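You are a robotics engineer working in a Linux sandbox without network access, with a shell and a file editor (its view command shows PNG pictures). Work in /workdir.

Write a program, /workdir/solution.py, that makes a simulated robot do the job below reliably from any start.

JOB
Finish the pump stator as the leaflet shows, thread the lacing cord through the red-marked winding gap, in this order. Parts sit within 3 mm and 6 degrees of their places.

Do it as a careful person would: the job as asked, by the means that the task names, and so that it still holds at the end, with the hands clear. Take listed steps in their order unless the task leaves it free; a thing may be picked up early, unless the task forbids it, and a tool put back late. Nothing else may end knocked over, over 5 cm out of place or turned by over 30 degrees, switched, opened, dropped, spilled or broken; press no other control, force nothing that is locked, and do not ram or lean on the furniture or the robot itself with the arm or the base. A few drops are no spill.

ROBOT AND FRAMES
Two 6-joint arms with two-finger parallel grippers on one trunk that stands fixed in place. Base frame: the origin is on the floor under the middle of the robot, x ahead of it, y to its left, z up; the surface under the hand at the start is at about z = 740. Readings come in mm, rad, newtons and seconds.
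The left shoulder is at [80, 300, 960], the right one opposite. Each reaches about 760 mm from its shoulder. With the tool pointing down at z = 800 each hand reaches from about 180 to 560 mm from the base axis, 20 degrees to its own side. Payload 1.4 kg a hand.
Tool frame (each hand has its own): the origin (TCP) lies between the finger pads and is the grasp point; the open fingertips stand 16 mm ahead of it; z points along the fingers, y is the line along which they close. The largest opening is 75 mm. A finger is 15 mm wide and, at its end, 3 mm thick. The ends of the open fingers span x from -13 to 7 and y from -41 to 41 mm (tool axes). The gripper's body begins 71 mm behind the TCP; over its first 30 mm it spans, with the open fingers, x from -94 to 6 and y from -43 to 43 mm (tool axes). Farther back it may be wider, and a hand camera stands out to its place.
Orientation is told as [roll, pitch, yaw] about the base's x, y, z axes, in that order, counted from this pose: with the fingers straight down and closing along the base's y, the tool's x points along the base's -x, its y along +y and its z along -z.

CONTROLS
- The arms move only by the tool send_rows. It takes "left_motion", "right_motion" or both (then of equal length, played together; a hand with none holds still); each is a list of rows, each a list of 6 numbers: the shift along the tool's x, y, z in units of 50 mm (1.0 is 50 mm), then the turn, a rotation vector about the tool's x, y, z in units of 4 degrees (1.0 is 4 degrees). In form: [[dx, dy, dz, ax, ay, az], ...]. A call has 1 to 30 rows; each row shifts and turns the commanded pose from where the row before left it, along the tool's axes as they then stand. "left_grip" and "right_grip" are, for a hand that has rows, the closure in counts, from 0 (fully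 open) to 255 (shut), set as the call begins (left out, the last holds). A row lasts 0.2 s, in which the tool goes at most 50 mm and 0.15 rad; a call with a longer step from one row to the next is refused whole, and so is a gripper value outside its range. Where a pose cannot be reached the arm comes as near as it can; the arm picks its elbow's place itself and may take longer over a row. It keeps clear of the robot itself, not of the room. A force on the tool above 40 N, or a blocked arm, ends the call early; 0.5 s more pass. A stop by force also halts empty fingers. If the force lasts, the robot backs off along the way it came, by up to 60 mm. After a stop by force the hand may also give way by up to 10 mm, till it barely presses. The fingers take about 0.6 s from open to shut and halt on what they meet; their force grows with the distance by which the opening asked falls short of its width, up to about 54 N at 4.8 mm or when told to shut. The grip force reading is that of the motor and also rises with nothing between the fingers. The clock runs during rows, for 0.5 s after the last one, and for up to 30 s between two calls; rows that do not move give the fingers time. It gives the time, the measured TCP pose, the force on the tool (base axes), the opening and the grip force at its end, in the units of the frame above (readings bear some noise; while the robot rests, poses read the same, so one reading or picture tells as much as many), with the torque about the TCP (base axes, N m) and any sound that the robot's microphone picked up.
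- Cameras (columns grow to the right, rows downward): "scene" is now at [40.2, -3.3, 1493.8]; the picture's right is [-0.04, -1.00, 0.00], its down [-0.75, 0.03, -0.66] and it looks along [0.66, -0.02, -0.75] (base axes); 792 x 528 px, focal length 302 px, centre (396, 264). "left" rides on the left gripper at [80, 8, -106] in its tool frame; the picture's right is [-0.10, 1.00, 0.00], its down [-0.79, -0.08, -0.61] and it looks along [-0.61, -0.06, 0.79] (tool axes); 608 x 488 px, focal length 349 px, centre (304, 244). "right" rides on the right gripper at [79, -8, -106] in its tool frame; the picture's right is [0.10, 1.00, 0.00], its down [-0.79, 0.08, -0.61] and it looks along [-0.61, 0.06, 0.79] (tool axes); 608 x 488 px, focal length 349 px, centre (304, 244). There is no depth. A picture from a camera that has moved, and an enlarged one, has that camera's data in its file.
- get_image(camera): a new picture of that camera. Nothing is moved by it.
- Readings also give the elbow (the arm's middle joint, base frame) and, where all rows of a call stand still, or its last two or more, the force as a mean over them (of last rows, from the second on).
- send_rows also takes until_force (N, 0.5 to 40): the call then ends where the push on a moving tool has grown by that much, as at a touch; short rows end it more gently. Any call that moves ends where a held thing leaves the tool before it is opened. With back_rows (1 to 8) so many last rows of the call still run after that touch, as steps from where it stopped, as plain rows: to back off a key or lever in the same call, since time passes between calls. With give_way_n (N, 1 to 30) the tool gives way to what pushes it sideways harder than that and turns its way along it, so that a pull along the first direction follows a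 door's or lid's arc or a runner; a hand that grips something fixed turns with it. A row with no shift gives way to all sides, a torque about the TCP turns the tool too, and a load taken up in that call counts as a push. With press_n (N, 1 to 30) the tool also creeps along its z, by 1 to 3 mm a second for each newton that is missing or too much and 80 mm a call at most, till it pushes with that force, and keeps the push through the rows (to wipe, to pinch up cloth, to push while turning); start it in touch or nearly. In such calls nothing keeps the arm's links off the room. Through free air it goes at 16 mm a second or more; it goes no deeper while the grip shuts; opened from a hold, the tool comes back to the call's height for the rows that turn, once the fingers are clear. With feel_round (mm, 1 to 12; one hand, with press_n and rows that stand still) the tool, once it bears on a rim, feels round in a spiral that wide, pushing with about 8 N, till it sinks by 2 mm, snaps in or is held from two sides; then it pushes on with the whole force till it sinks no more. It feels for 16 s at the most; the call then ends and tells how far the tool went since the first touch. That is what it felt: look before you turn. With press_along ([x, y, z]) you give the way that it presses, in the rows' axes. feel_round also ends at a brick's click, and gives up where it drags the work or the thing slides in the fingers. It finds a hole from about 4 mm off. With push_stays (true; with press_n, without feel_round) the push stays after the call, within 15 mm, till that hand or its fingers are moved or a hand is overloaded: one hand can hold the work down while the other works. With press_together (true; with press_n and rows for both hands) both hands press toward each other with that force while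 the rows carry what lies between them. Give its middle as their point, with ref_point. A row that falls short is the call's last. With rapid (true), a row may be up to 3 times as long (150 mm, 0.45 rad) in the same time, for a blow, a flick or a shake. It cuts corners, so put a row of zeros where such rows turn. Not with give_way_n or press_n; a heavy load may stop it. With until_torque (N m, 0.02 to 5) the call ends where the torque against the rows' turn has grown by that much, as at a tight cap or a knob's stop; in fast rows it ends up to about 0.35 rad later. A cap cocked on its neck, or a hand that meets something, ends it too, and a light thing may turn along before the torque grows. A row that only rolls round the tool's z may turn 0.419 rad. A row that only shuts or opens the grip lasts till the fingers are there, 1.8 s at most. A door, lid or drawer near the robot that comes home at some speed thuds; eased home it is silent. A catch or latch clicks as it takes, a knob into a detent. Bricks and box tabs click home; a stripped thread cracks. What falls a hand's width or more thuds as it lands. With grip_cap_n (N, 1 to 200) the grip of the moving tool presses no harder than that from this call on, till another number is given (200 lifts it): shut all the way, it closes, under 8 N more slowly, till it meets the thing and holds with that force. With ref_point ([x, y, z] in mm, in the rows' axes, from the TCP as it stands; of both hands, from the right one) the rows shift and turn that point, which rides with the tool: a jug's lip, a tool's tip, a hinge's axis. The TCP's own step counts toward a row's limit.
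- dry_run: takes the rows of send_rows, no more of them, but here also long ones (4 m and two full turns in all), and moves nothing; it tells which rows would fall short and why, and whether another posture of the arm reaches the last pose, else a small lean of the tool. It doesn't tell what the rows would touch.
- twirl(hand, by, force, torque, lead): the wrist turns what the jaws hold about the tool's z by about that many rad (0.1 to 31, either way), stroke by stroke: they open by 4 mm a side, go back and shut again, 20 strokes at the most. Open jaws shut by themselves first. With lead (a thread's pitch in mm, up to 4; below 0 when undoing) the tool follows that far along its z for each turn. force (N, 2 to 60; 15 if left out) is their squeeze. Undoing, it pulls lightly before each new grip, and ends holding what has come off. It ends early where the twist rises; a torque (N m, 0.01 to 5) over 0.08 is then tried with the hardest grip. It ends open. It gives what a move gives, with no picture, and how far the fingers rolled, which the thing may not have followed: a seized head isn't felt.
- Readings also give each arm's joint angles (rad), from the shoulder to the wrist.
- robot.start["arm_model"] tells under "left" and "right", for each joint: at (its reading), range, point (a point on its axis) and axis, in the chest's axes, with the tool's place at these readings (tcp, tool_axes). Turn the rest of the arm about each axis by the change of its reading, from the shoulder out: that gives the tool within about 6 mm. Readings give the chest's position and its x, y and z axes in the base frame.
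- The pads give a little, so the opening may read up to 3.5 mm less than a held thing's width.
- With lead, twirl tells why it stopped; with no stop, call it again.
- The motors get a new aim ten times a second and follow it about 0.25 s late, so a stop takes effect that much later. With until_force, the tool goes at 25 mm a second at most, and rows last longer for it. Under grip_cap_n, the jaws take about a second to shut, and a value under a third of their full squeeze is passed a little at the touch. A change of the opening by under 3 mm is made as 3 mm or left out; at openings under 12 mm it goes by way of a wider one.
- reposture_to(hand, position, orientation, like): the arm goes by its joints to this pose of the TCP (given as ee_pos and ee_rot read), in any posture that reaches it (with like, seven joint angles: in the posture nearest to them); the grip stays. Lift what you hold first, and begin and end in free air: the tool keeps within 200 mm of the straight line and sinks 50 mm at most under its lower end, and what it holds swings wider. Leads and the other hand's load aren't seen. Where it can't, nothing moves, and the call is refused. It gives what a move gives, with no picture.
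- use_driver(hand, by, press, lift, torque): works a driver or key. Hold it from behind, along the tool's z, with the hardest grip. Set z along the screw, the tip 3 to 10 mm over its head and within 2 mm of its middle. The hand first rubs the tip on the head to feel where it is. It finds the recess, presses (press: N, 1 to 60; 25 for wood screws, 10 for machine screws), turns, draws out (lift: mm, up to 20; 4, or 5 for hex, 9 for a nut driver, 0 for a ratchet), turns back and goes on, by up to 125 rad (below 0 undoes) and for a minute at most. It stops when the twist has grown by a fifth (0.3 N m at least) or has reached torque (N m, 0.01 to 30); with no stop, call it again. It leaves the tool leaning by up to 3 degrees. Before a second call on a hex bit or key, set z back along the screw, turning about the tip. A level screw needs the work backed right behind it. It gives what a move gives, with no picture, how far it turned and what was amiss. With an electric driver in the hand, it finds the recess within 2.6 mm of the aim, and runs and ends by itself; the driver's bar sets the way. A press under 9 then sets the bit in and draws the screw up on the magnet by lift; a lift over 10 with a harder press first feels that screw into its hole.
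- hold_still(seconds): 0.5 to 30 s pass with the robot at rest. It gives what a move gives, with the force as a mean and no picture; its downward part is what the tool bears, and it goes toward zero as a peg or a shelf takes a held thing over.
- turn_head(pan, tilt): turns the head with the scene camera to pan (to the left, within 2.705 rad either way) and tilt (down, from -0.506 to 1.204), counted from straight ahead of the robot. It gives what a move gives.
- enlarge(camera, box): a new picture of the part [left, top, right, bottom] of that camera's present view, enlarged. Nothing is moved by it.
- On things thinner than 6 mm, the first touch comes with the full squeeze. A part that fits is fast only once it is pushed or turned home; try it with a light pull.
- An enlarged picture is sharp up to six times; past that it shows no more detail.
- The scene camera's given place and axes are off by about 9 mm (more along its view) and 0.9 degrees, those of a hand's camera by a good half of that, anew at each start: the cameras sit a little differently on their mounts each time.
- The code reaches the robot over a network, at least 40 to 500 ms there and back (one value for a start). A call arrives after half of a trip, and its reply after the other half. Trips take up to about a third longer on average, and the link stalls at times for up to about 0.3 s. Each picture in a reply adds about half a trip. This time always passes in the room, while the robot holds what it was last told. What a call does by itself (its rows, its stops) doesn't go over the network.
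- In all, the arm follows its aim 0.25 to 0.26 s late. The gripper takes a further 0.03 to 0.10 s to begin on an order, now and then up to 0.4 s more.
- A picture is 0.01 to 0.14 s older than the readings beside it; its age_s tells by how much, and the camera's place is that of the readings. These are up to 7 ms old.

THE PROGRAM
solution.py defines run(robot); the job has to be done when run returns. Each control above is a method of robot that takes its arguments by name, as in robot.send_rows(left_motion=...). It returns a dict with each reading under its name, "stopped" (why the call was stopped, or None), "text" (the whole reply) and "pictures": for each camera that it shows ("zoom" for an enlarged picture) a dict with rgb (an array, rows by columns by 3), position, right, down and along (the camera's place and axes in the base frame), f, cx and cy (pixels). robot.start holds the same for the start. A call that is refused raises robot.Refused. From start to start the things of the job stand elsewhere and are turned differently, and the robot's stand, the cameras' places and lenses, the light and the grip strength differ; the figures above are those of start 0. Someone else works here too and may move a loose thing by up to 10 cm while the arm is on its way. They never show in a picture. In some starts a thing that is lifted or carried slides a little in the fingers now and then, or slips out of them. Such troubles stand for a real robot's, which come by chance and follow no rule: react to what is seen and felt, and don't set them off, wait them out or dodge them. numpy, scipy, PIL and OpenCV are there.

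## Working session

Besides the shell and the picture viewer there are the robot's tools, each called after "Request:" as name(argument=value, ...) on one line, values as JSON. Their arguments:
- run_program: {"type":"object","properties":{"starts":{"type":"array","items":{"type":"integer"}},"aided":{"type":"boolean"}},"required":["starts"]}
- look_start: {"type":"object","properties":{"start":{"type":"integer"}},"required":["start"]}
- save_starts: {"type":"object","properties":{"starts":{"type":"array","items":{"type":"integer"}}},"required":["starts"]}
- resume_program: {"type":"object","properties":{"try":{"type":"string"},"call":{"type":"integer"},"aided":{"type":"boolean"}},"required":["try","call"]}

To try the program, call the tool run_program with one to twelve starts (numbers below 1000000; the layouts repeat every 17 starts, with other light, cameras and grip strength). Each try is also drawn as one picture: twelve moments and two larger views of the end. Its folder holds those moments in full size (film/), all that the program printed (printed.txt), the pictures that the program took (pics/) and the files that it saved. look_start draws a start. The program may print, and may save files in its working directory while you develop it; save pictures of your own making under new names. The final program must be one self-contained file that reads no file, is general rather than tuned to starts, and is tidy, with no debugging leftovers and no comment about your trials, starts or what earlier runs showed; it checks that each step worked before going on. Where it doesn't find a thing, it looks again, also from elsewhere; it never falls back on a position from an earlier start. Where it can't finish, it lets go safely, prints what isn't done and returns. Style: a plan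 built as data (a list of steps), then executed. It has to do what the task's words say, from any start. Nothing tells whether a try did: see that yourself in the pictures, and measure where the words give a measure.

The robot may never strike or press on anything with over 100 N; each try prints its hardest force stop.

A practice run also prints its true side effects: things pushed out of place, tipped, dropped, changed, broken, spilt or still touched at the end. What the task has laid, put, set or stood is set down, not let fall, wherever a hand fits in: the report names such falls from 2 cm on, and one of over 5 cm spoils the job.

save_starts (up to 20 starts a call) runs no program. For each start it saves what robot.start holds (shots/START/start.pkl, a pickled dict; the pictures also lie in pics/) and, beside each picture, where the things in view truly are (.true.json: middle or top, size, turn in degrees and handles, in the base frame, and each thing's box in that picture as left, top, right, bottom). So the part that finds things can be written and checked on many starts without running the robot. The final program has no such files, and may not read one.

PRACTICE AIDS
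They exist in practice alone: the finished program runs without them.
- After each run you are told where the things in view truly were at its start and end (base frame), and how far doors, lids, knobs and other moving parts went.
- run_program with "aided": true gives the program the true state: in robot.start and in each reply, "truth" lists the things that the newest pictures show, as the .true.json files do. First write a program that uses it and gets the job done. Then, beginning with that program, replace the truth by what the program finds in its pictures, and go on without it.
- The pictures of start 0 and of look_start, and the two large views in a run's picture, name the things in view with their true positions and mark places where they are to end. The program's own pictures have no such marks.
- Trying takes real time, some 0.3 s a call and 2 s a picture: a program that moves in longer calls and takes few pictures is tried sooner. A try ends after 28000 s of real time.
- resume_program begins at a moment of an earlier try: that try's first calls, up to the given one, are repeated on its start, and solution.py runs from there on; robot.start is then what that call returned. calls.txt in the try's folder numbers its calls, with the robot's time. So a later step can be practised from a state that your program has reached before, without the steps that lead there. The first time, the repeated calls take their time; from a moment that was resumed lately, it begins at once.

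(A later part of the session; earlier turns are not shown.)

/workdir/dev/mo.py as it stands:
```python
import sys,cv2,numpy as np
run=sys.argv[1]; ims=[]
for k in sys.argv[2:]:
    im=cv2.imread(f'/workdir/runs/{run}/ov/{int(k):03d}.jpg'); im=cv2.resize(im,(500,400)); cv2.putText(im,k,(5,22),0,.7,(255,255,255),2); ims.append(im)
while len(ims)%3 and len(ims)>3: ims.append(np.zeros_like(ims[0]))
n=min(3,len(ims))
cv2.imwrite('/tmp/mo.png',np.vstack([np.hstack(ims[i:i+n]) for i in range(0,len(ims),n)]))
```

```bash
cd /workdir/dev; cat grips.py; sed -n '/class Bodkin/,$p' shapes.py
```

```text
from eyes import *

# ---------------------------------------------------------------- choosing grips


def scarce(margin, ample, weight):
    """The cost of a margin that is less than ample."""
    return weight * max(1 / margin - 1 / ample, 0)


class Hold:
    """A way to hold a part: the tool's pose in the part's frame, the width between the pads, how much wider they come, their force."""

    def __init__(self, T, width, cost=0.0, gape=13.0, force=200):
        self.T, self.width, self.cost, self.gape, self.force = T, width, cost, gape, force

    @property
    def opening(self):
        return self.width + self.gape


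def pinch(height, heading, tilt, bite):
    """The tool's pose with its fingertips bite mm beyond a part's middle line at this height."""
    return shift(Z * height) @ tool_axes(heading, tilt) @ shift(Z * (bite - Gripper.TIP))


def sheet_pinch(side, along, tilt, dip=7.0):
    """Pads on a separator's faces, coming from one side, their lowest corner dip mm under its top edge."""
    slope = np.tan(np.radians(tilt))
    behind, ahead = min(17 - along, dip * slope), min(17 + along, dip / slope, 12 * np.cos(np.radians(tilt)))
    middle = along + (behind - ahead) / 2
    chord = shift(-X * Separator.RADIUS) @ station(side * np.degrees(middle / Separator.RADIUS), Separator.RADIUS)
    corner = shift(0, side * (along - middle), Separator.LENGTH - dip)
    return chord @ corner @ tool_axes(-90 * side, tilt) @ shift(-Gripper.FRONT, 0, -Gripper.TIP)


def rim_pinch(roll, along, tilt, heading):
    """A light hold on the curved rims of a lying separator, along which its bend keeps it stiff."""
    lying = Separator.lying(roll)
    floor = apply(lying, Separator(HERE).spots)[:, 2].min()
    tool = turn(Z, heading) @ shift(along, 0, floor + 0.4) @ tool_axes(0, tilt) @ shift(-Gripper.FRONT, 0, -Gripper.TIP)
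    return Hold(inv(lying) @ tool, Separator.LENGTH, 30, force=3)


def level_pinch(kind, roll, along, tilt, dip, heading=0):
    """A hold on the sides of a lying part, the pads' lowest corner ahead of its middle and under its top by these mm."""
    height, width = np.roll(kind.HALF, roll // 90)
    tool = shift(along, 0, height - dip) @ tool_axes(heading, tilt) @ shift(-Gripper.FRONT, 0, -Gripper.TIP)
    return Hold(inv(kind.lying(roll)) @ tool, 2 * width, 10 / dip + 15 / (kind.LENGTH / 2 - abs(along)))


@functools.lru_cache(None)
def holds_for(kind):
    if kind is Wedge:
        holds = [Hold(pinch(59, 0, tilt, 5), 9, abs(tilt - 53) / 4) for tilt in (20, 35, 44, 47, 50, 53, 56, 59, 62, 65, 80)]
        holds += [Hold(pinch(31, 0, tilt, 5), 9, 2) for tilt in (70, 90, 110)]
        holds += [Hold(pinch(height, 0, 90, 1.2), 9, 8) for height in (31, 50)]
    elif kind is Separator:
        holds = [Hold(sheet_pinch(side, along, tilt), 1, abs(tilt - 45) / 8 + abs(along) / 10)
                 for side in (-1, 1) for along in (-12, -4, 4, 11) for tilt in (26, 34, 42, 50, 58, 64, 70, 74, 78)]
        holds += [rim_pinch(roll, along, tilt, heading) for heading in (-90, 90)
                  for roll, along, tilt in ((0, 0, 0), (0, -4, 22), (0, -4, 42), (180, 6, 0), (180, -15, 22), (180, -15, 42))]
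    elif kind is Bodkin:
        holds = [level_pinch(kind, roll, along, tilt, dip) for roll, dips in ((0, (2.4, 3.5, 5)), (90, (3.2, 4.2)))
                 for dip in dips for tilt in (20, 26, 32, 38, 44, 50, 56) for along in (-22, -26)]
        holds += [level_pinch(kind, roll, along, tilt, dip, heading) for roll, dip in ((0, 2.4), (90, 4))
                  for along in (0, 16) for tilt in (0, 30) for heading in (0, 180)]
        holds += [Hold(hold.T, hold.width, hold.cost + 20, 6) for hold in holds[-16:]]
    else:
        holds = [Hold(pinch(41, 0, tilt, 5), 7.6, abs(tilt - 50) / 6) for tilt in range(35, 72, 5)]
        holds += [Hold(pinch(height, 0, 90, 3.5), 7.6, 8) for height in (8, 37)]
    return [Hold(S @ hold.T, hold.width, hold.cost, hold.gape, hold.force) for S in kind.symmetries() for hold in holds]


class Seat:
    """Where a part belongs. Lifts are counted from its pose T along out, the way by which it comes in.

    It enters at STROKE, aimed within PLAY; ENTRY deeper it is within ASTRAY of the middle, unless it has gone past.
    It is let go between LEAST and DROP, and the hand goes back by RETREAT. FORCE tells that it bears on something.
    ways are the poses, with their costs, in which it may be brought; rests are those in which it may then be found.
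    The other hand's camera helps once it has been tried ALONE times.
    """

    ENTRY, ASTRAY, FORCE, RETREAT, LOOSE, ALONE = 8, 3.0, 3.5, 40, spread(0.8, 2), 0
    out, part, arm, watched, released = Z, None, None, False, np.inf

    def over(self, way, lift):
        return shift(self.out * lift) @ way

    def find(self, views):
        """The pose in which these pictures show its part at rest, no farther out than where it was let go, or None."""
        rests = [T for T in self.rests if self.offset(T)[0] < self.released + 4]
        likely = sorted(rests, key=lambda T: -refine(self.part, views, T, self.LOOSE, (8, 4)).merit)[:8]
        fit = max((refine(self.part, views, T, self.LOOSE, (8, 5, 3, 2)) for T in likely), key=lambda fit: fit.merit)
        log("SEATED", fit.share, fit.count, twist_to(HERE, inv(self.T) @ fit.T))
        return fit.T if fit.share > 0.45 and fit.count >= 20 else None

    def remedy(self, part):
        """The way, the points and the goal of the push that sets the part right, if it needs one."""
        if self.offset(part.T)[0] > 2.8:
            return -Z, apply(part.T, level_ring(np.multiply(part.HALF, 0.7), part.LENGTH)), self.T
        return None

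    def offset(self, T):
        """The lift of this pose, and how far its middle line misses the mouth's middle."""
        lift = (T[:3, 3] - self.T[:3, 3]) @ self.out
        miss = apply(T, Z * max(self.STROKE - lift, 0)) - self.T[:3, 3]
        return lift, miss - miss @ self.out * self.out


class Slot(Seat):
    kind, STROKE, LEAST, DROP, PLAY = Wedge, Wedge.LENGTH - Stator.WEDGE_REST, 27, 36, 1.0
    ASTRAY, ALONE = 4.5, 2

    def __init__(self, angle):
        self.name, self.T = f"slot wedge at {angle:g} degrees", station(angle, Stator.SLOT, -self.STROKE)
        self.ways = [(self.T, 0)]

    def find(self, views):
        """Seen across the bore, a wedge is an even dark red in front of the striped copper; find where that ends."""
        lifts = np.arange(-6, 45, 0.5)
        face = apply(self.T, [[(-Wedge.HALF[0], y, Wedge.LENGTH + lift) for y in np.linspace(-2.6, 2.6, 13)] for lift in lifts])
        tops = []
        for view in views:
            if unit(self.T[:3, 3] + Z * self.STROKE - view.T[:3, 3]) @ self.T[:3, 0] > 0.6 and view.shows(face[:16, 6]).all():
                colour = np.log(sample(view.plain, view.project(face)[0]) + 6)
                even = (colour.mean(2).std(1) < 0.2) & ((colour[..., 0] - colour[..., 1]).mean(1) > 0.7)
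                tops.append(lifts[np.argmin(even)])
        tops = [top for top in tops if top > -4]
        log("SEATED", tops)
        return self.over(self.T, max(min(tops) - 2, 0)) if tops else None


class Pocket(Seat):
    kind, STROKE, LEAST, DROP, PLAY = Separator, Stator.RING[3] - Stator.GROOVE_FLOOR, 0, 9, 1.0

    def __init__(self, angle):
        self.name, self.T = f"phase separator at {angle:g} degrees", station(angle, Stator.GROOVE, Stator.GROOVE_FLOOR)
        self.ways = [(self.T @ turn(Y, lean), lean / 2) for lean in range(0, 25, 4)]
        self.rests = [self.T @ shift(X * foot * Stator.GROOVE_PLAY) @ turn(Y, lean)
                      for foot, lean in ((0, 0), (-1, 0), (1, 0), (-1, 5), (-1, 10), (1, -5), (1, -10))]
        self.bias = -0.45

    def remedy(self, part):
        outward, along = self.T[:3, 0], self.T[:3, 1]
        lean, aside = outward @ part.T[:3, 2], along @ (part.centre - self.T[:3, 3])
        if abs(lean) > 0.07:
            way = -outward * np.sign(lean)
            goal = shift(way * 0.75 + outward * self.bias) @ self.T
            self.bias -= 0.6 * np.sign(lean)
            return way, apply(part.T, [part.on_sheet(angle, part.LENGTH - 6) for angle in (-6, 0, 6)]), goal
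        if abs(aside) > 2.3:
            rim = apply(part.T, [part.on_sheet(np.sign(along @ part.T[:3, 1] * aside) * part.SPAN, part.LENGTH - 8)])
            return unit(np.cross(rim[0], Z)) * np.sign(aside), rim, self.T
        return None


class Lead(Seat):
    STROKE, LEAST, DROP, PLAY = Stator.LEAD_TOP - Stator.COLLAR_TOP, 3, 18, 0.7

    def __init__(self, kind):
        self.name, self.kind = f"{kind.NAME} on its lead", kind
        self.T = station(Stator.LEADS[kind.COLOUR], Stator.LEAD, Stator.COLLAR_TOP)
        self.ways = [(self.T @ turn(Z, angle), 0) for angle in range(0, 360, 15)]
        self.rests = [self.over(self.T, lift) for lift in range(0, 30, 3)]


class Gap(Seat):
    """The bodkin's place in the marked gap, with its eye at the stack's rim."""

    kind, STROKE, LEAST, DROP, PLAY = Bodkin, Bodkin.LENGTH, 6, 21, 1.5
    ASTRAY, FORCE, RETREAT, LOOSE = 3.5, 7, 17, np.r_[2.5, 2.5, 0.4, np.radians([0.5, 0.5, 4])]

    def __init__(self):
        self.name, self.out = "bodkin in the marked gap", station(Stator.GAP)[:3, 0]
        self.T = station(Stator.GAP, Stator.OUTSIDE - Bodkin.LENGTH, 6.5) @ turn(Y, 90)
        self.ways = [(self.T @ turn(Z, roll), 0) for roll in range(0, 360, 90)]
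        self.aside, neck, waist = np.cross(Z, self.out), shift(self.out * Stator.SLOT), shift(self.out * 47.5)
        self.rests = [waist @ turn(Z, yaw) @ inv(waist) @ shift(-Z * drop) @ self.over(self.T, lift) @ turn(Z, roll)
                      for lift in range(-7, 27, 3) for roll, drop in ((0, 5), (90, 4), (180, 5))
                      for yaw in (0, -4.5, 4.5, -10, 10, -17, 17, -24, 24) if abs(yaw) < 12 or lift < 9]
        # Its point may also ride on one of the wedges beside the gap.
        self.rests += [shift(self.aside * side * 5.5 + Z * 11.5) @ neck @ turn(Z, -side * yaw) @ turn(self.aside, pitch)
                       @ inv(neck) @ shift(-Z * 6.5) @ self.over(self.T, lift)
                       for side in (-1, 1) for yaw in (-4, 3, 10) for pitch in (18, 21.5) for lift in range(-3, 10, 3)]

    def remedy(self, part):
        aside = apply(part.T, Z * 8) @ self.aside
        if part.T[2, 3] > Stator.WEDGE_TOP:
            aside = 11 * np.sign(part.centre @ self.aside)
        elif abs(aside) < 6 or self.offset(part.T)[0] > 10:
            return None
        return -np.sign(aside) * self.aside, apply(part.T, part.spine(6, 15)), shift(-aside * self.aside) @ part.T


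# The (arm, hold) pairs in turn, the pose that the last one leads to, the lift at which it lets go,
# and the part to begin with at its pose.
Chain = collections.namedtuple("Chain", "links way lift part start", defaults=(None, None, None))


class Planner(Eyes):
    """Finds a chain of holds, from hand to hand if need be, that takes a part into its seat."""

    BACK_OFF, HOVER, APPROACH = 35.0, 11.0, 40.0
    HANDOVER = 25.0

    def __init__(self, robot):
        super().__init__(robot)
        self.stances, self.meetings, self.finger_gaps = {}, {}, {}

    def room_at(self, arm, T, opening, part):
        return self.clearance(arm, arm.joints_for(T), opening, (part,), False)

    def delivery_cost(self, arm, hold, seat, way, part):
        """The cost of leading a part to this pose with this hold, and the lift at which to let it go."""
        mouth = seat.over(way, seat.STROKE)
        gap = self.room_at(arm, seat.over(way, seat.DROP) @ hold.T, hold.width + 3, part)
        for lift in (0, self.HOVER) if gap > 0.3 else ():
            gap = min(gap, self.room_at(arm, seat.over(mouth, lift) @ hold.T, hold.width, part))
        unseen = hidden(mouth[None, :3, 3] + seat.out * 2, (mouth @ hold.T @ arm.mount)[:3, 3], self.stator.solid).any()
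        options = [(np.inf, None)]
        for lift in np.arange(seat.DROP, seat.LEAST - 0.1, -3.0):
            T = seat.over(way, lift) @ hold.T
            gap = min(gap, self.room_at(arm, T, hold.width + 3, part)) if gap > 0.3 else gap
            if gap <= 0.3 or arm.spare(T) < 4:
                break
            options.append((8 * unseen + (lift - seat.LEAST) / 2 + scarce(gap, 3.8, 16), lift))
        return min(options, key=lambda option: option[0])

    def pick_poses(self, tool):
        return np.array([tool, tool @ shift(-Z * self.BACK_OFF), shift(Z * 45) @ tool])

    def pick_cost(self, arm, T, hold, part):
        gap = self.room_at(arm, T @ hold.T, hold.width, part)
        for tool in self.pick_poses(T @ hold.T)[:2] if gap > 0 else ():
            gap = min(gap, self.room_at(arm, tool, hold.opening, part))
        return scarce(gap + 0.5, 6, 6) if gap > 0 else np.inf

    def handover_cost(self, giver, given, taken):
        gap = self.finger_gap(giver, given, giver.partner, taken)
        return scarce(gap, 12, 50) if gap > 3 and self.meeting(giver, given, taken) is not None else np.inf

    def finger_gap(self, giver, given, taker, taken):
        """The least gap between two hands that hold the same part, or come to it or leave it."""
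        key = giver.name, given, taken
        if key not in self.finger_gaps:
            gaps = []
            for first, one, second, other in ((giver, given, taker, taken), (taker, taken, giver, given)):
                for back, opening in ((0, one.width), (0, one.opening), (self.BACK_OFF / 2, one.opening)):
                    if min(gaps, default=1) > 0:
                        balls = first.gripper.balls(opening)[::2]
                        points = apply(inv(other.T) @ one.T @ shift(-Z * back), balls[:, :3])
                        gaps.append((second.gripper.distance(points, other.width) - balls[:, 3]).min())
            self.finger_gaps[key] = min(gaps)
        return self.finger_gaps[key]

    def meeting(self, giver, given, taken):
        """A pose of the giver's tool, low over the bench's free middle, at which the other hand can take over."""
        key = giver.name, given, taken
        if key not in self.meetings:
            self.meetings[key] = self.find_meeting(giver, given, giver.partner, taken)
        return self.meetings[key]

    def find_meeting(self, giver, given, taker, taken):
        if giver.name not in self.stances:
            middle = (giver.linkage.root[:3, 3] + taker.linkage.root[:3, 3]) / 2
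            tools = np.tile(HERE, (40000, 1, 1))
            tools[:, :3, :3] = Rotation.from_quat(self.chance.normal(size=(len(tools), 4))).as_matrix()
            tools[:, :3, 3] = self.chance.uniform((-230, middle[1] - 70, 10), (-130, middle[1] + 70, 150), (len(tools), 3))
            self.stances[giver.name] = tools[np.minimum(giver.spare(tools), giver.spare(tools @ shift(-Z * self.BACK_OFF))) > 20]
        tools = self.stances[giver.name]
        others = tools @ inv(given.T) @ taken.T
        spares = np.min([giver.spare(tools), taker.spare(others), taker.spare(others @ shift(-Z * self.BACK_OFF))], 0)
        merits = np.minimum(spares, 45) - tools[:, 2, 3] / 8
        for k in [k for k in np.argsort(-merits)[:25] if spares[k] > 14]:
            own, other = giver.joints_for(tools[k]), taker.joints_for(others[k])
            if (min(self.clearance(arm, joints, 25, carrying=False) for arm, joints in ((giver, own), (taker, other))) > 25
                    and self.elbow_room(giver, own, other, (given.opening, taken.opening)) > 1):
                return tools[k]
        return None

    def chain(self, seat, parts, holder=None):
        """The cheapest chain into the seat, searched backward; costly checks wait till their turn comes."""
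        holds = {arm: holds_for(seat.kind) + [arm.hold] * (arm is holder) for arm in self.arms}
        queue, order, settled = [], itertools.count(), set()

        def offer(cost, chain, check=None):
            if cost < np.inf:
                heapq.heappush(queue, (cost, next(order), chain, check))

        ways = np.array([way for way, _ in seat.ways])
        for arm in self.arms:
            for hold in holds[arm]:
                spares = np.min([arm.spare(seat.over(ways, lift) @ hold.T) for lift in (seat.DROP, seat.STROKE + self.APPROACH)], 0)
                for (way, cost), spare in zip(seat.ways, spares):
                    if spare > 4 and abs((way @ hold.T)[2, 1]) < 0.5:
                        offer(hold.cost + cost + scarce(spare, 45, 60), Chain([(arm, hold)], way), "delivery")
        while queue:
            cost, _, chain, check = heapq.heappop(queue)
            arm, hold = chain.links[0]
            if check == "pick":
                offer(cost + self.pick_cost(arm, chain.start, hold, chain.part), chain)
            elif chain.part:
                log("chain", cost, [(arm.name, holds[arm].index(hold)) for arm, hold in chain.links], chain.lift)
                return chain
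            elif (arm, hold) in settled:
                continue
            elif check == "delivery":
                extra, lift = self.delivery_cost(arm, hold, seat, chain.way, holder and holder.held)
                offer(cost + extra, chain._replace(lift=lift))
            elif check == "handover":
                offer(cost + self.handover_cost(arm, hold, chain.links[1][1]), chain)
            else:
                settled.add((arm, hold))
                if arm is holder and hold is holder.hold:
                    offer(cost, chain._replace(part=holder.held))
                for part in [] if holder else parts:
                    for T in part.twins():
                        spare = arm.spare(self.pick_poses(T @ hold.T)).min()
                        if spare > 6:
                            offer(cost + scarce(spare, 45, 60), chain._replace(part=part, start=T), "pick")
                for before in holds[arm.partner] if len(chain.links) < 4 else ():
                    if before.T[:3, 2] @ hold.T[:3, 2] < 0.2:
                        offer(cost + self.HANDOVER + before.cost,
                              chain._replace(links=[(arm.partner, before)] + chain.links), "handover")
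        return None
class Bodkin(Part):
    """Its point leads; the cord leaves its other end and reaches CORD mm from the knot on the stator."""

    NAME, CUE, HALF, LENGTH, CORD = "lacing bodkin", YELLOW, (1.5, 2.5), 58.0, 270.0
    SHOWN, ROLLS, EYE = (0, 15), (0, 90), 54.0
    LOOKALIKES = [flip @ turn(Z, roll) for flip in (HERE, shift(Z * LENGTH) @ turn(X, 180)) for roll in range(0, 360, 90)]
    CORNERS = np.vstack([level_ring((1.35, 0.15), 0.4), level_ring((1.35, 2.3), 8), level_ring((1.35, 2.3), 57.9)])

    @classmethod
    def symmetries(cls):
        return [turn(Z, angle) for angle in cls.TURNS]

    def twins(self):
        return [self.T]

    @property
    def tail(self):
        return apply(self.T, Z * self.LENGTH)

    def edges(self, eye):
        rows = [contour(self.CORNERS, eye, self.CUE, (1.5, 0.6)), flanks(eye, np.zeros(3), 0.95, 60, 63, WHITE, 0.5)]
        sight = unit(eye - self.middle)
        if (np.abs(sight[:2]) * self.HALF[::-1] > 0.55).all():
            crease = np.r_[np.sign(sight[:2]) * (1.35, 2.3), 0]
            rows.append(edge(crease + Z * 9, crease + Z * 56, crease, EITHER))
        if unit(eye - Z * self.EYE)[0] > 0.3:
            rows.append(moved(shift(self.HALF[0], 0, self.EYE) @ turn(Y, 90), arc(1.1, 0, (1, 0), (-0.8, -0.2, 0.6, 0), 0.35)))
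        return np.vstack(rows)

    def favour(self, view, T):
        """The white cord tells its tail from its point."""
        fan = np.array([[(x * k, y * k, 32 + k) for k in range(6)] for x in (-0.5, 0, 0.5) for y in (-0.5, 0, 0.5)])
        tail, point = (sample(view.shades, view.project(apply(T, self.middle + fan * way))[0])[..., 2].mean(1).max() for way in (1, -1))
        return 0.3 * np.tanh(2 * (tail - point))


class Rests:
    """The bodkin's two rests and their plate, given as boxes."""

    def __init__(self, boxes):
        self.boxes = boxes

    def edges(self, eye):
        rows = []
        for (middle, half), (along, i, j) in itertools.product(self.boxes, ((X, Y, Z), (Y, X, Z), (Z, X, Y))):
            for one, other in itertools.product((i, -i), (j, -j) if along is Z else (j,)):
                corner, way = middle + (half - 0.2) * (one + other), along * (half - 1)
                if max((eye - corner) @ one, (eye - corner) @ other) > 0:
                    rows.append(edge(corner - way, corner + way, one + other, EITHER, 1 + half[1] / 40))
        return np.vstack(rows)
```

```bash
cd /workdir; rm -rf runs/032_start169/{ov,cp,pics}; dev/py dev/mo.py 036_start169 19 20 29 30 41 42; grep -E "sweep [0-9]" runs/032_start169/log.txt | cut -c1-150 | head -20;  grep -E "truth|TRUTH" runs/032_start169/log.txt | grep -i bodkin | cut -c1-200 | head -20
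```

```text
 1870 c657 t1113 sweep 26 1.32 right [-0.    0.26 -0.97] [ 6.99  2.65 22.27] 
 2006 c704 t1231 sweep 26 1.33 right [-0.    0.26 -0.97] [ 6.98  2.66 22.27] 
 2111 c749 t1333 sweep 26 1.31 right [-0.    0.26 -0.97] [ 6.98  2.67 22.27] 
 2235 c793 t1437 sweep 26 1.32 right [-0.    0.26 -0.97] [ 6.99  2.64 22.27] 
 2357 c844 t1541 sweep 36 1.60 right [-0.    0.26 -0.97] [ 6.99  2.65 22.27] 
 2451 c895 t1655 sweep 18 1.92 right [-0.    0.26 -0.97] [ 6.99  2.66 22.27] 
 2547 c941 t1750 sweep 36 1.65 right [-0.    0.26 -0.97] [ 6.99  2.66 22.27] 
 2629 c989 t1846 sweep 36 1.65 right [-0.    0.26 -0.97] [ 6.99  2.66 22.27] 
 2736 c1039 t1945 sweep 36 1.60 right [ 0.    0.26 -0.97] [ 7.01  2.6  22.27] 
 2826 c1085 t2051 sweep 36 1.64 right [-0.    0.26 -0.97] [ 6.98  2.66 22.27] 
 2921 c1134 t2151 sweep 36 1.58 right [ 0.    0.26 -0.97] [ 7.01  2.59 22.27] 
 3017 c1184 t2252 sweep 27 1.97 right [-0.    0.26 -0.97] [ 6.97  2.7  22.27] 
 3110 c1232 t2348 sweep 36 1.68 right [ 0.    0.26 -0.97] [ 7.01  2.61 22.27] 
 1780 c657 t1113 TRUTH lacing bodkin [ -52. -151.  -93.] t90 y-90 
 1991 c704 t1231 TRUTH lacing bodkin [ -53. -151.  -93.] t90 y-90 
 2092 c749 t1333 TRUTH lacing bodkin [ -53. -151.  -93.] t90 y-90 
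 2220 c793 t1437 TRUTH lacing bodkin [ -53. -151.  -93.] t90 y-90 
 2317 c843 t1541 TRUTH lacing bodkin [ -48. -151.  -94.] t180 y-90 
 2439 c895 t1655 TRUTH lacing bodkin [ -48. -151.  -94.] t180 y-90 
 2534 c941 t1750 TRUTH lacing bodkin [ -48. -151.  -94.] t180 y-90 
 2617 c989 t1846 TRUTH lacing bodkin [ -48. -151.  -94.] t180 y-90 
 2705 c1038 t1945 TRUTH lacing bodkin [ -48. -151.  -94.] t180 y-90 
 2814 c1085 t2051 TRUTH lacing bodkin [ -48. -151.  -94.] t180 y-90 
 2907 c1134 t2151 TRUTH lacing bodkin [ -48. -151.  -94.] t180 y-90 
 3005 c1184 t2252 TRUTH lacing bodkin [ -48. -151.  -94.] t180 y-90 
 3081 c1231 t2348 TRUTH lacing bodkin [ -48. -151.  -94.] t180 y-90 
 3196 c1280 t2458 TRUTH lacing bodkin [ -47. -150.  -94.] t180 y-91 
 3287 c1310 t2542 TRUTH lacing bodkin [ -13. -155.  -94.] t180 y-90 
 3691 c1420 t2801 TRUTH lacing bodkin [-121.   68.  141.] t160 y-121 
 3703 c1422 t2807 TRUTH lacing bodkin [-123.   72.   37.] t166 y-120 
 3711 c1424 t2812 TRUTH lacing bodkin [-120.   75.  -27.] t172 y-120 
 3719 c1426 t2815 TRUTH lacing bodkin [-118.   74.  -71.] t176 y-120 
 3750 c1442 t2842 TRUTH swe a34.0 r44.7 z-22 t0 y-56 | swe a56.0 r44.7 z-22 t0 y-34 | swe a11.8 r43.9 z-22 t0 y-79 | swe a-11.6 r44.9 z-22 t0 y-102 | swe a-34.0 r44.7 z-22 t0 y-124 | swe a-56.0 r44.7 
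```

View /tmp/mo.png

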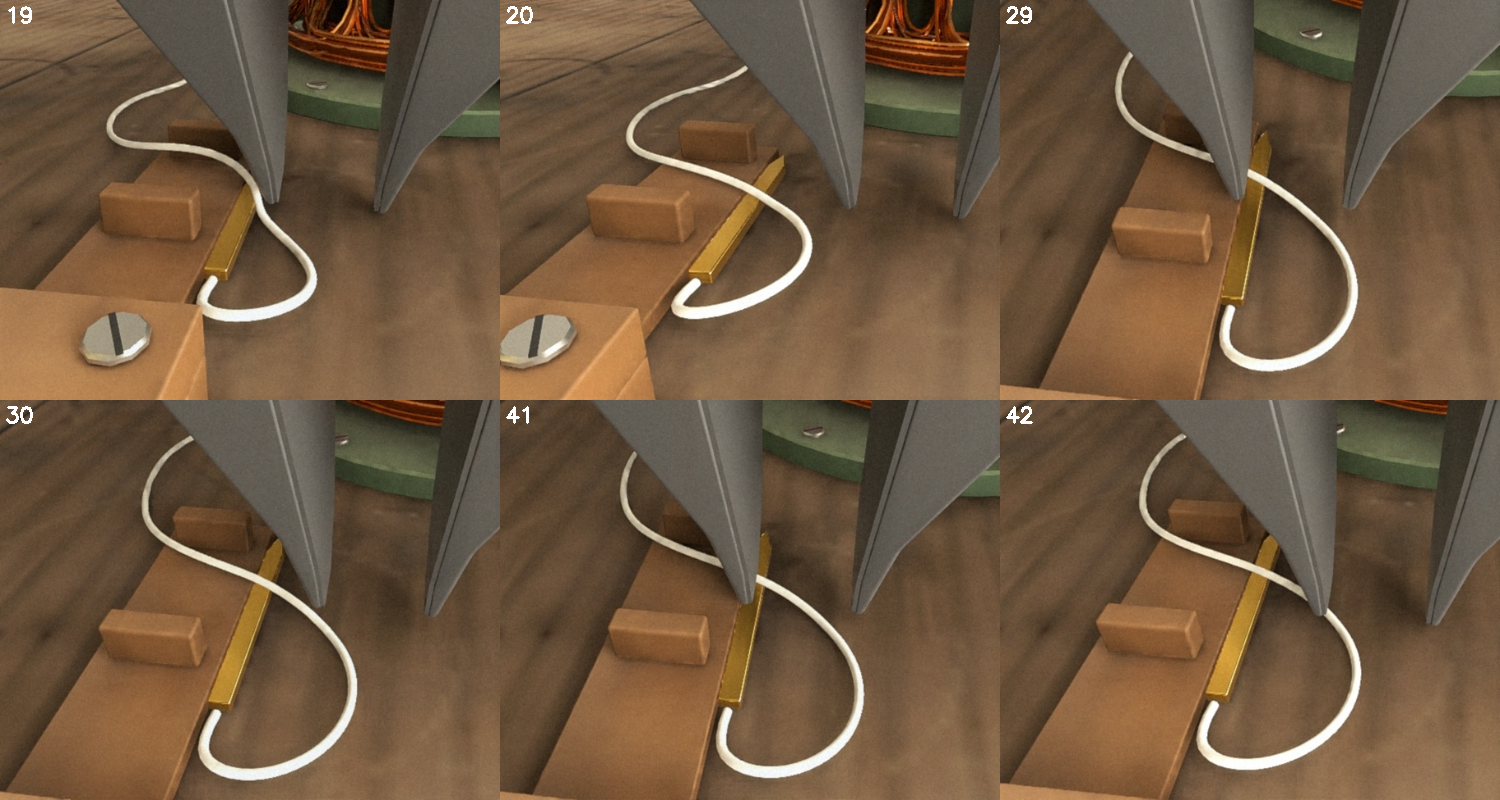

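```bash
cd /workdir/dev; grep -rl "drag_out" bak | head; f=$(grep -rl "def drag_out" bak . | head -1); echo $f; sed -n '/def drag_out/,/^    def [a-ce-z]/p' $f | head -50; cat bench.py | head -120
```

```text
from arm import *

# ---------------------------------------------------------------- the bench: what stands where, and ways round it


class Bench:
    """Everything is told in the stator's frame. The room behind and to the left of the corner LEAFLET is kept clear."""

    LEAFLET = (125.0, -300.0)
    PARKED = np.radians([35, 5, 88, 87, 0, 0])
    DETOURS = ((50, 0), (25, 50), (110, 20), (70, 110), (190, 50), (0, 70), (150, 160))

    def __init__(self, robot):
        self.robot = robot
        self.arms = [Arm(robot, "left"), Arm(robot, "right")]
        self.arms[0].partner, self.arms[1].partner = self.arms[::-1]
        self.calibration = Calibration(self.arms)
        self.stator = Stator()
        self.parts, self.racks = [], {}
        self.chance = np.random.default_rng(0)

    def parked(self, arm):
        return self.PARKED * (arm.gripper.side, 1, 1, 1, 1, 1)

    @property
    def boxes(self):
        """The middles and half sizes of the boxes that make up the racks."""
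        return [box for rack in self.racks.values() for box in rack]

    @property
    def holder(self):
        return next((arm for arm in self.arms if arm.held), None)

    def standing(self, without=()):
        away = [*without, *(arm.held for arm in self.arms)]
        return [part for part in self.parts if part not in away and not part.lost]

    def gap(self, balls, without=()):
        """From these balls to the nearest thing on the bench, as far as that is under 30 mm."""
        points, radii = balls[:, :3], balls[:, 3]
        from_leaflet = np.maximum(self.LEAFLET[0] - points[:, 0], self.LEAFLET[1] - points[:, 1])
        gap = min(30, (np.minimum(points[:, 2] - BENCH, from_leaflet) - radii).min())
        things = [(self.stator.distance, HERE, np.zeros(3), (97, 97, 95))] if self.stator not in without else []
        things += [(part.distance, part.T, part.middle, part.half + 2) for part in self.standing(without)]
        things += [(None, HERE, *box) for box in self.boxes]
        for measure, T, middle, half in things:
            near = (np.abs(points - apply(T, middle)) - np.abs(T[:3, :3]) @ half).max(1) < gap + radii
            if near.any():
                local = apply(inv(T), points[near])
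                gap = min(gap, ((measure(local) if measure else box_distance(local, middle, half)) - radii[near]).min())
        return gap

    def clearance(self, arm, joints, opening=None, without=(), carrying=True):
        """The least gap between this arm, in this posture, and the things on the bench."""
        opening = arm.opening if opening is None else opening
        T, balls = arm.balls(joints, opening, carrying)
        gap = self.gap(balls, without)
        if arm.held and carrying:
            gap = min(gap, arm.held.CORD - np.linalg.norm(apply(T @ arm.in_hand, Z * arm.held.LENGTH) - Stator.KNOT))
        spots = np.vstack([self.stator.spots] + [apply(part.T, part.spots) for part in self.standing(without)
                                                 if np.linalg.norm(part.centre - T[:3, 3]) < 200])
        return min(gap, arm.gripper.distance(apply(inv(T), spots), opening).min() - 1.5)

    def elbow_room(self, arm, joints, others=None, openings=None):
        """The least gap between the two arms."""
        other = arm.partner
        sides = list(zip((arm, other), (joints, other.joints if others is None else others),
                         openings or (arm.opening, other.opening)))
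        gaps = []
        for first, second in (sides, sides[::-1]):
            balls = first[0].balls(*first[1:], carrying=openings is None)[1]
            gaps.append((second[0].distance(balls[:, :3], *second[1:]) - balls[:, 3]).min())
        return min(gaps)

    def route(self, arm, goal):
        """A short clear way by the joints from where the arm is told to be to the goal, or None."""
        start = arm.told + arm.offsets
        gap = min(14, 0.7 * min(self.clearance(arm, start), self.clearance(arm, goal)) - 0.5)
        room = min(25, 0.7 * min(self.elbow_room(arm, start), self.elbow_room(arm, goal)) - 0.5)
        tools = [shift(Z * lift) @ arm.linkage.tool(end) @ shift(-Z * back) for end in (start, goal) for lift, back in self.DETOURS]
        tools = np.array(tools + [nudged(T, self.chance.normal(0, spread(35, 20))) for T in tools * 8])
        stops = np.vstack([start, goal, self.parked(arm), arm.joints_for(tools)[arm.spare(tools) > 2]])
        lengths = np.abs((stops[:, None] - stops) * (3, 3, 2, 1, 1, 0.5)).max(-1) + 0.3

        def free(joints):
            return self.clearance(arm, joints) > gap and self.elbow_room(arm, joints) > room

        queue, done = [(lengths[0, 1], 0, [0])], set()
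        for _ in range(1500):
            while queue and queue[0][2][-1] in done:
                heapq.heappop(queue)
            if not queue:
                break
            _, length, way = heapq.heappop(queue)
            if way[1:] and not free(stops[way[-1]]):
                done.add(way[-1])
            elif not way[1:] or all(map(free, self.chance.permutation(arm.swing(*stops[way[-2:]], 12)))):
                if way[-1] == 1:
                    log("route", way, _, gap, room)
                    return [joints for a, b in zip(stops[way], stops[way[1:]]) for joints in arm.swing(a, b) + [b]][:-1]
                done.add(way[-1])
                for k, step in enumerate(lengths[way[-1]]):
                    heapq.heappush(queue, (length + step + (k != 1) * 1.5 * lengths[k, 1], length + step, way + [k]))
        return None

    def park(self, arm):
        self.travel(arm, self.parked(arm))

    def withdraw(self, arm):
        """Take a hand away from whatever it is near, by the roomiest straight way."""
        if self.clearance(arm, arm.joints) > 15 and self.elbow_room(arm, arm.joints) > 25:
            return
        back, outward = -arm.tool[:3, 2], unit(arm.tool[:3, 3] * (1, 1, 0))

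        def room(way):
            tools = np.array([shift(way * distance) @ arm.tool for distance in range(5, 56, 10)])
            gaps = [min(self.clearance(arm, joints), self.elbow_room(arm, joints), 8) for joints in arm.joints_for(tools)]
            return sum(gaps) + min(arm.spare(tools).min(), 0)

        way = max((Z, back, unit(Z + back), outward, unit(Z - outward)), key=room)
```

```bash
cd /workdir/dev; grep -n "RACK\|def rack\|plate" *.py | grep -v "^e[0-9]\|old_" | head -20; sed -n '/class Gripper/,$p' body.py; cat devlog.py | head -90
```

```text
eyes.py:205:                sightings[kind] += self.search(kind, view, [shift(0, 0, BENCH + kind.FOOT)], BENCH + kind.RACK, 24)
eyes.py:218:        self.racks = {family: [(np.r_[part.T[:2, 3], BENCH + part.RACK / 2], np.array([25, 28, part.RACK / 2]))
eyes.py:221:        self.racks[Separator] += [(first + middle + Z * BENCH, np.array(half)) for middle, half in Separator.RACK_END]
fake.py:14:    job.racks={f:[(np.r_[p.T[:2,3],BENCH+p.RACK/2],np.array([25,28,p.RACK/2])) for p in job.parts if isinstance(p,f)] for f in(Wedge,Separator,Sleeve)}
fake.py:15:    job.racks[Separator]+=[(np.array([-70,-245,BENCH])+m,np.array(h)) for m,h in Separator.RACK_END]
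off.py:11:    b.racks={f:[(np.r_[p.T[:2,3],BENCH+p.RACK/2],np.array([25,28,p.RACK/2])) for p in b.parts if isinstance(p,f)] for f in (Wedge,Separator,Sleeve)}
off.py:12:    b.racks[Separator]+=[(np.array([-69,-245,BENCH])+m,np.array(h)) for m,h in Separator.RACK_END]
shapes.py:138:    In its rack, which is RACK high, that end stands FOOT over the bench. SHOWN is the stretch that shows when it is in place.
shapes.py:184:    FOOT, RACK, SHOWN = 8.0, 28.0, (55, 62)
shapes.py:190:    FOOT, RACK, SHOWN, LOOKALIKES = 20.0, 20.0, (10, 45), (HERE,)
shapes.py:224:    FOOT, RACK, SHOWN = 12.0, 20.0, (20, 28)
shapes.py:227:    # Their rack goes on in a plate with the bodkin's two rests: middles, from the last separator, and half sizes.
shapes.py:228:    RACK_END = (((-1, 31, 10), (25, 7, 10)), ((-1, 82, 2), (14, 44, 2)), ((-1, 77, 7), (10, 3, 7)), ((-1, 117, 7), (10, 3, 7)))
shapes.py:289:    """The bodkin's two rests and their plate, given as boxes."""
class Gripper:
    """The hand's shape in its tool frame."""

    FRONT, TIP, ROOT = 7.0, 16.0, -71.0
    BACK = ((-71, -47, -35, -19, -1, 16), (-88, -88, -64, -42, -24, -4.2))
    THICK = ((-71, -45, -40, -10.2, 16), (22, 22, 20.4, 7.9, 3.3))
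    BODY = ((-44, 0, -79), (50, 43, 8))
    SHUT_TIP = level_ring((5.6, 3.3), 16) + X * 1.4
    MOTOR = ((-43.5, 0, -110), (-43.5, 0, -175), 31)

    def __init__(self, side):
        self.side = side
        self.camera = np.array([90, 8 * side, -120.0])
        self.stick = (self.camera * (0, 1, 1) - X * 15, self.camera, 6)
        self.stored = {}

    def balls(self, opening):
        """Rows of centre and radius that cover its surface."""
        opening = round(opening)
        if opening not in self.stored:
            skin = []
            for z in np.r_[np.arange(self.TIP, -14, -2.0), np.arange(-14, self.ROOT, -3.0)]:
                back, thick = np.interp(z, *self.BACK), np.interp(z, *self.THICK)
                rim = [line((self.FRONT, 0, z), (self.FRONT, thick, z), 3),
                       line((self.FRONT, thick, z), (back, thick, z), 3 if z > -14 else 9),
                       line((back, thick, z), (back, 0, z), 4)]
                skin += [(np.vstack(rim) + Y * opening / 2) * (1, side, 1) for side in (-1, 1)]
            middle, half = np.array(self.BODY)
            corners = [middle + half * (x, y, 1) for x, y in ((1, 1), (1, -1), (-1, -1), (-1, 1), (1, 1))]
            skin += [line(a, b, 4) - Z * drop for a, b in zip(corners, corners[1:]) for drop in (0, 8, 16)]
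            skin = np.vstack(skin)
            rods = [(line(a, b, radius / 2), radius) for a, b, radius in (self.MOTOR, self.stick)]
            rods.append((self.camera[None], 16))
            self.stored[opening] = np.vstack([np.c_[skin, np.zeros(len(skin))]]
                                             + [np.c_[spots, np.full(len(spots), r)] for spots, r in rods])
        return self.stored[opening]

    def distance(self, points, opening):
        x, y, z = points.T
        beside = np.abs(y) - opening / 2
        finger = np.max([x - self.FRONT, (np.interp(z, *self.BACK) - x) * 0.65, -beside,
                         (beside - np.interp(z, *self.THICK)) * 0.92, z - self.TIP, self.ROOT - z], 0)
        return np.min([finger, box_distance(points, *self.BODY), rod_distance(points, *self.MOTOR),
                       rod_distance(points, *self.stick), np.linalg.norm(points - self.camera, axis=1) - 16], 0)


class Fingers:
    """The fingers' outline as their own camera sees it."""

    OUTER = ((7, 3.3, 16), (7, 7.86, -10.15), (7, 20.36, -40))
    INNER = ((7, 0, 16), (-4.15, 0, 16), (-24, 1.26, -1), (-42, 2.89, -19))

    def __init__(self, opening):
        rows = []
        for side in (-1, 1):
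            for chain, outward in ((self.OUTER, Y * side), (self.INNER, Z - X / 2)):
                corners = (np.array(chain) + Y * opening / 2) * (1, side, 1)
                rows += [edge(a + unit(b - a), b - unit(b - a), outward, EITHER, 1.2)
                         for a, b in zip(corners, corners[1:])]
        self.rows = np.vstack(rows)

    def edges(self, eye):
        return self.rows
"""development logging: log() prints to log.txt and keeps overlays"""
import builtins,time,os,pickle,cv2,numpy as np
import vision
np.set_printoptions(precision=2,suppress=True,linewidth=200)
T0=time.time(); N=[0]; STATE={'calls':0}
def fmt(a):
    if isinstance(a,(float,np.floating)): return f'{a:.2f}'
    if isinstance(a,np.ndarray) and a.shape==(6,) and STATE.get('deg',True): return str(np.r_[a[:3],np.degrees(a[3:])])
    return str(a).replace('np.float64','').replace('np.float32','').replace('array','')
def overlay(view,items):
    im=view.rgb.copy()
    for shape,T in items:
        e=vision.seen_edges(shape,T,view)
        if len(e)==0: continue
        e=vision.moved(T,e); px,n,_=vision.image_edges(view,e); off,st=vision.seek_edges(view,e,2.5)
        for p,o,s in zip(px,off,st):
            cv2.circle(im,(int(round(p[0])),int(round(p[1]))),1,(0,255,0) if s>0.2 and abs(o)<1.2 else (255,0,255),-1)
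    return im[::-1,::-1] if view.size[0]<700 else im
def log(*a,view=None,items=()):
    tag=''
    if view is not None and not STATE.get('offline'):
        os.makedirs('ov',exist_ok=True); N[0]+=1; tag=f'[ov{N[0]}]'
        cv2.imwrite(f'ov/{N[0]:03d}.jpg',overlay(view,items)[:,:,::-1])
        pickle.dump(dict(png=cv2.imencode('.png',view.rgb)[1],f=view.f,centre=view.centre,T=view.T,items=[(type(s).__name__,T) for s,T in items]),open(f'ov/{N[0]:03d}.pkl','wb'))
    line=f"{time.time()-T0:5.0f} c{STATE.get('calls',0)} t{STATE.get('time',0):.0f} "+' '.join(fmt(x) for x in a)+' '+tag
    if STATE.get('offline'): print(line)
    else:
        with open('log.txt','a') as f: f.write(line+'\n')
builtins.log=log
class Spy:
    """counts calls, keeps the truth"""
    def __init__(s,robot):
        s.r=robot; s.start=robot.start; s.Refused=robot.Refused; s.truth=robot.start.get('truth')
        log('wall clock',time.time())
    def __getattr__(s,name):
        def call(**k):
            if time.time()-T0>STATE.get('limit',1e9) or os.path.exists('STOP') or os.path.exists('/workdir/dev/STOP'): raise RuntimeError('time limit')
            r=getattr(s.r,name)(**k); STATE['calls']=STATE.get('calls',0)+1
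            if 'time' in r: STATE['time']=r['time']
            if r.get('truth'): s.truth=STATE['truth']=r['truth']
            if r.get('stopped'): log('STOPPED',r['stopped'])
            snd=[l for l in r.get('text','').split('\n') if 'sound' in l or 'heard' in l or 'short' in l]
            if snd: log('TEXT',snd)
            return r
        return call
import copy
def checkpoint(b,tag=''):
    """save the program's state beside the number of calls made"""
    if STATE.get('offline'): return
    holders=[b]+b.arms; robot=b.robot
    for h in holders: h.robot=None
    try:
        os.makedirs('cp',exist_ok=True); pickle.dump(b,open(f"cp/{STATE['calls']}.pkl",'wb'))
    finally:
        for h in holders: h.robot=robot
    log('CHECKPOINT',STATE['calls'],tag)
builtins.checkpoint=checkpoint
def restore(robot,run,call,cls=None):
    b=pickle.load(open(f'/workdir/runs/{run}/cp/{call}.pkl','rb')); STATE['calls']=call
    if cls: b.__class__=cls
    for h in [b]+b.arms: h.robot=robot
    for a in b.arms:
        if not hasattr(a,'untrimmed'): a.untrimmed=None
        if not hasattr(a,'expected'): a.expected=a.in_hand
    if isinstance(b.racks,list):
        import shapes; r=b.racks; b.racks={shapes.Sleeve:r[:3],shapes.Separator:r[3:6]+r[12:],shapes.Wedge:r[6:12]}
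    for p in b.parts: p.__dict__={**type(p)(p.T).__dict__,**p.__dict__}
    for st in getattr(b,'steps',[]):
        for a in st.arguments:
            if type(a).__name__=='Gap': a.__dict__.update(type(a)().__dict__)
    return b
def load(run,k):
    d=pickle.load(open(f'/workdir/runs/{run}/ov/{k:03d}.pkl','rb'))
    rgb=cv2.imdecode(d['png'],1); T=d['T']
    v=vision.View(dict(rgb=rgb,f=d['f'],cx=d['centre'][0]+.5,cy=d['centre'][1]+.5,right=T[:3,0],down=T[:3,1],along=T[:3,2],position=T[:3,3]))
    v.items=d['items']; return v

LAY=[(600,50),(550,50),(550,0),(600,0),(550,100),(500,150),(550,-50),(600,-50)]
SOF={0:0,1:1,4:1,5:1,9:1,13:1,15:1,2:2,3:3,8:3,14:3,6:4,12:4,7:5,16:5,10:6,11:7}
def log_truth(name):
    if STATE.get('offline'): return
    S=np.r_[LAY[SOF[int(os.getcwd().split('start')[-1].split('_')[0])%17]],840]-5
    out=[]
    for t in STATE.get('truth',[]) if isinstance(STATE.get('truth',[]),list) else STATE['truth']['things']:
        kind=t['name'].split()[-1]
        if kind in('wedge','separator','sleeve','bodkin') and (name=='ALL' or kind==name.split()[-1]):
            c=np.array(t['centre'])-S; r=np.hypot(*c[:2])
            if r<100: out.append(f"{t['name'][:1]}{kind[:2]} a{np.degrees(np.arctan2(c[1],c[0])):.1f} r{r:.1f} z{c[2]:.0f} t{t['tilt']} y{t['yaw']:.0f}")
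            elif kind=='bodkin' or t['tilt']>8: out.append(f"{t['name']} {c} t{t['tilt']} y{t['yaw']:.0f}")
    log('TRUTH',' | '.join(out))
```

```bash
cd /workdir; for r in runs/03[345]_*; do echo $r $(grep -E "TRUTH lac" $r/log.txt | sed 's/.*bodkin//' | tr -s ' ' | cut -c1-28 | tr '\n' ' '); done; sed -n '/swept from/,/swept to/p' runs/033_start169/log.txt | cut -c1-140 | head -24;  sed -n '/swept from/,/swept to/p' runs/035_start169/log.txt | cut -c1-140 | head -20; grep CHECKP runs/036_start169/log.txt | tail -3; tail -3 runs/036_start169/calls.txt | cut -c1-200
```

```text
runs/033_start169 [ -52. -151. -93.] t90 y-90 [ -35. -152. -93.] t90 y-10 [ -35. -152. -93.] t90 y-10
runs/033_start186 [ -52. -151. -93.] t90 y-90 [ -52. -151. -93.] t90 y-90 [ -48. -151. -94.] t180 y-9 [ -42. -151. -94.] t180 y-9 [ -42. -151. -94.] t180 y-9
runs/033_start203 [ -52. -151. -93.] t90 y-90 [ -52. -151. -93.] t90 y-90 [ -36. -151. -93.] t90 y-10 [ -36. -151. -93.] t90 y-10
runs/033_start220 [ -52. -151. -93.] t90 y-90 [ -34. -151. -93.] t90 y-96 [ -34. -151. -93.] t90 y-96
runs/034_start169 [ -52. -151. -93.] t90 y-90 [ -52. -151. -93.] t90 y-90 [ -30. -153. -93.] t90 y-11 [ -30. -153. -93.] t90 y-11
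runs/034_start186 [ -52. -151. -93.] t90 y-90 [ -48. -151. -94.] t180 y-9 [ -30. -152. -94.] t180 y-1 [ -30. -152. -94.] t180 y-1
runs/034_start203 [ -52. -151. -93.] t90 y-90 [ -45. -151. -93.] t90 y-93 [ -40. -151. -93.] t90 y-97 [ -40. -151. -93.] t90 y-97
runs/034_start220 [ -52. -151. -93.] t90 y-90 [ -47. -151. -94.] t180 y-9 [ -47. -151. -94.] t180 y-9 [ -45. -151. -94.] t180 y-9 [ -45. -151. -94.] t180 y-9
runs/034_start237 [ -52. -151. -93.] t90 y-90 [ -52. -151. -93.] t90 y-90 [ -43. -151. -93.] t90 y-93 [ -43. -151. -93.] t90 y-94 [ -43. -151. -93.] t90 y-94
runs/035_start169 [ -52. -151. -93.] t90 y-90 [ -52. -151. -93.] t90 y-90 [ -52. -151. -93.] t90 y-90 [ -53. -151. -93.] t90 y-90 [ -53. -151. -93.] t90 y-90
runs/035_start186 [ -52. -151. -93.] t90 y-90 [ -32. -151. -93.] t90 y-91 [ -32. -151. -93.] t90 y-91
runs/035_start220 [ -52. -151. -93.] t90 y-90 [ -52. -151. -93.] t90 y-90 [ -44. -151. -93.] t90 y-89 [ -41. -151. -93.] t90 y-88 [ -41. -151. -93.] t90 y-88
runs/035_start237 [ -52. -151. -93.] t90 y-90 [ -33. -152. -93.] t90 y-10 [ -33. -152. -93.] t90 y-10
  196 c75 t191 swept from -3.87 [ov19]
  197 c76 t192   sweep [ 6.52  0.6  -6.16] [-0.38  0.21 -5.62] [-2.4 -1.2  0.4] 
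  198 c77 t193   sweep [ 6.82  0.71 -6.4 ] [ 1.32  0.12 -5.14] [-8.3 -4.2  3.4] 
  200 c78 t194   sweep [ 7.11  0.71 -6.06] [ 3.03  0.14 -5.71] [-2.2 -1.7  1.1] 
  201 c79 t195   sweep [ 8.89  1.03 -5.81] [ 3.25 -0.15 -5.63] [-2.  -1.6  1.7] 
  202 c80 t196   sweep [10.38  1.66 -5.7 ] [ 3.76 -0.76 -5.48] [-2.7  0.2  0.6] 
  204 c81 t197   sweep [12.18  1.26 -5.84] [ 3.97 -0.34 -5.23] [-2.7 -1.2  0.7] 
  205 c82 t198   sweep [15.87  1.4  -5.91] [ 2.28 -0.46 -5.3 ] [-1.9 -1.   0.4] 
  206 c83 t199   sweep [17.16  1.51 -6.25] [ 2.99 -0.55 -5.03] [-7.5 -3.4  2.3] 
  208 c84 t200   sweep [21.86  1.89 -5.4 ] [ 0.28 -0.9  -6.23] [3.1 2.1 0. ] 
  209 c85 t200 swept to [ov20]
  173 c64 t177 swept from [ov19]
  173 c64 t177   lead 20.00 [0.  0.  0.3] lag [-1.56  0.34 -2.78] [ 0.07 -0.35  0.76] 
  173 c65 t178   lead 19.90 [-0.01  0.62 -0.23] lag [ 0.83  0.98 -3.13] [-4.98 -3.91  1.67] 
  174 c66 t179   lead 19.68 [-0.02  1.74 -1.36] lag [ 3.1   2.5  -4.41] [-6.27 -4.24  2.29] 
  175 c67 t180   lead 16.81 [ 0.   -0.19 -0.65] lag [ 2.77  1.64 -4.47] [-1.48 -1.11  2.26] 
  176 c68 t182   lead 16.00 [-0.    0.43 -1.21] lag [ 4.46  2.16 -5.42] [-6.37 -4.76  2.6 ] 
  177 c69 t183   lead 14.60 [-0.01  0.64 -1.58] lag [ 5.55  2.64 -6.51] [-7.04 -5.11  3.16] 
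  178 c70 t184   lead 12.99 [-0.01  0.54 -1.85] lag [ 6.45  2.93 -7.73] [-6.25 -5.11  3.31] 
  178 c71 t185   lead 11.80 [-0.    0.34 -1.73] lag [ 7.83  3.06 -8.65] [-7.46 -5.24  4.33] 
  179 c72 t186   lead 2.14 [ 0.06 -5.29 -1.92] lag [ 0.74 -2.44 -9.88] [-6.45 -4.    2.13] 
  180 c73 t188   lead -0.76 [ 0.04 -3.85 -0.71] lag [-0.1  -4.29 -9.81] [-5.34 -2.89  3.21] 
  181 c74 t188 swept to [ov20]
  279 c135 t312 swept from [ov29]
  279 c135 t312   lead 20.00 [-0.   0.   0.3] lag [-8.87 -2.6  -2.78] [-0.56 -1.75  2.22] 
  279 c136 t313   lead 19.90 [-0.    0.21 -0.36] lag [-6.47 -2.36 -3.26] [-3.75 -3.13  1.92] 
  280 c137 t314   lead 20.18 [-0.01  0.51 -1.2 ] lag [-3.69 -1.91 -4.31] [-5.83 -4.62  2.56] 
  281 c138 t316   lead 19.47 [-0.01  0.81 -1.74] lag [-1.91 -1.29 -5.57] [-7.36 -5.43  3.5 ] 
  281 c139 t317   lead 17.68 [ 0.   -0.01 -1.23] lag [-1.14 -1.56 -6.13] [ 1.92 -0.35  3.47] 
  282 c140 t318   lead 16.28 [ 0.   -0.11 -1.1 ] lag [-0.04 -1.65 -6.74] [-6.83 -5.16  3.42] 
  283 c141 t319   lead 13.98 [ 0.   -0.2  -0.53] lag [ 0.16 -1.81 -6.83] [-2.99 -2.35  3.61] 
   47 c16 t44 CHECKPOINT 16 step 3 
   78 c27 t86 CHECKPOINT 27 step 4 
   89 c32 t95 CHECKPOINT 32 step 17 
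250 535.2 s send_rows
251 535.3 s enlarge
252 539.3 s enlarge
```

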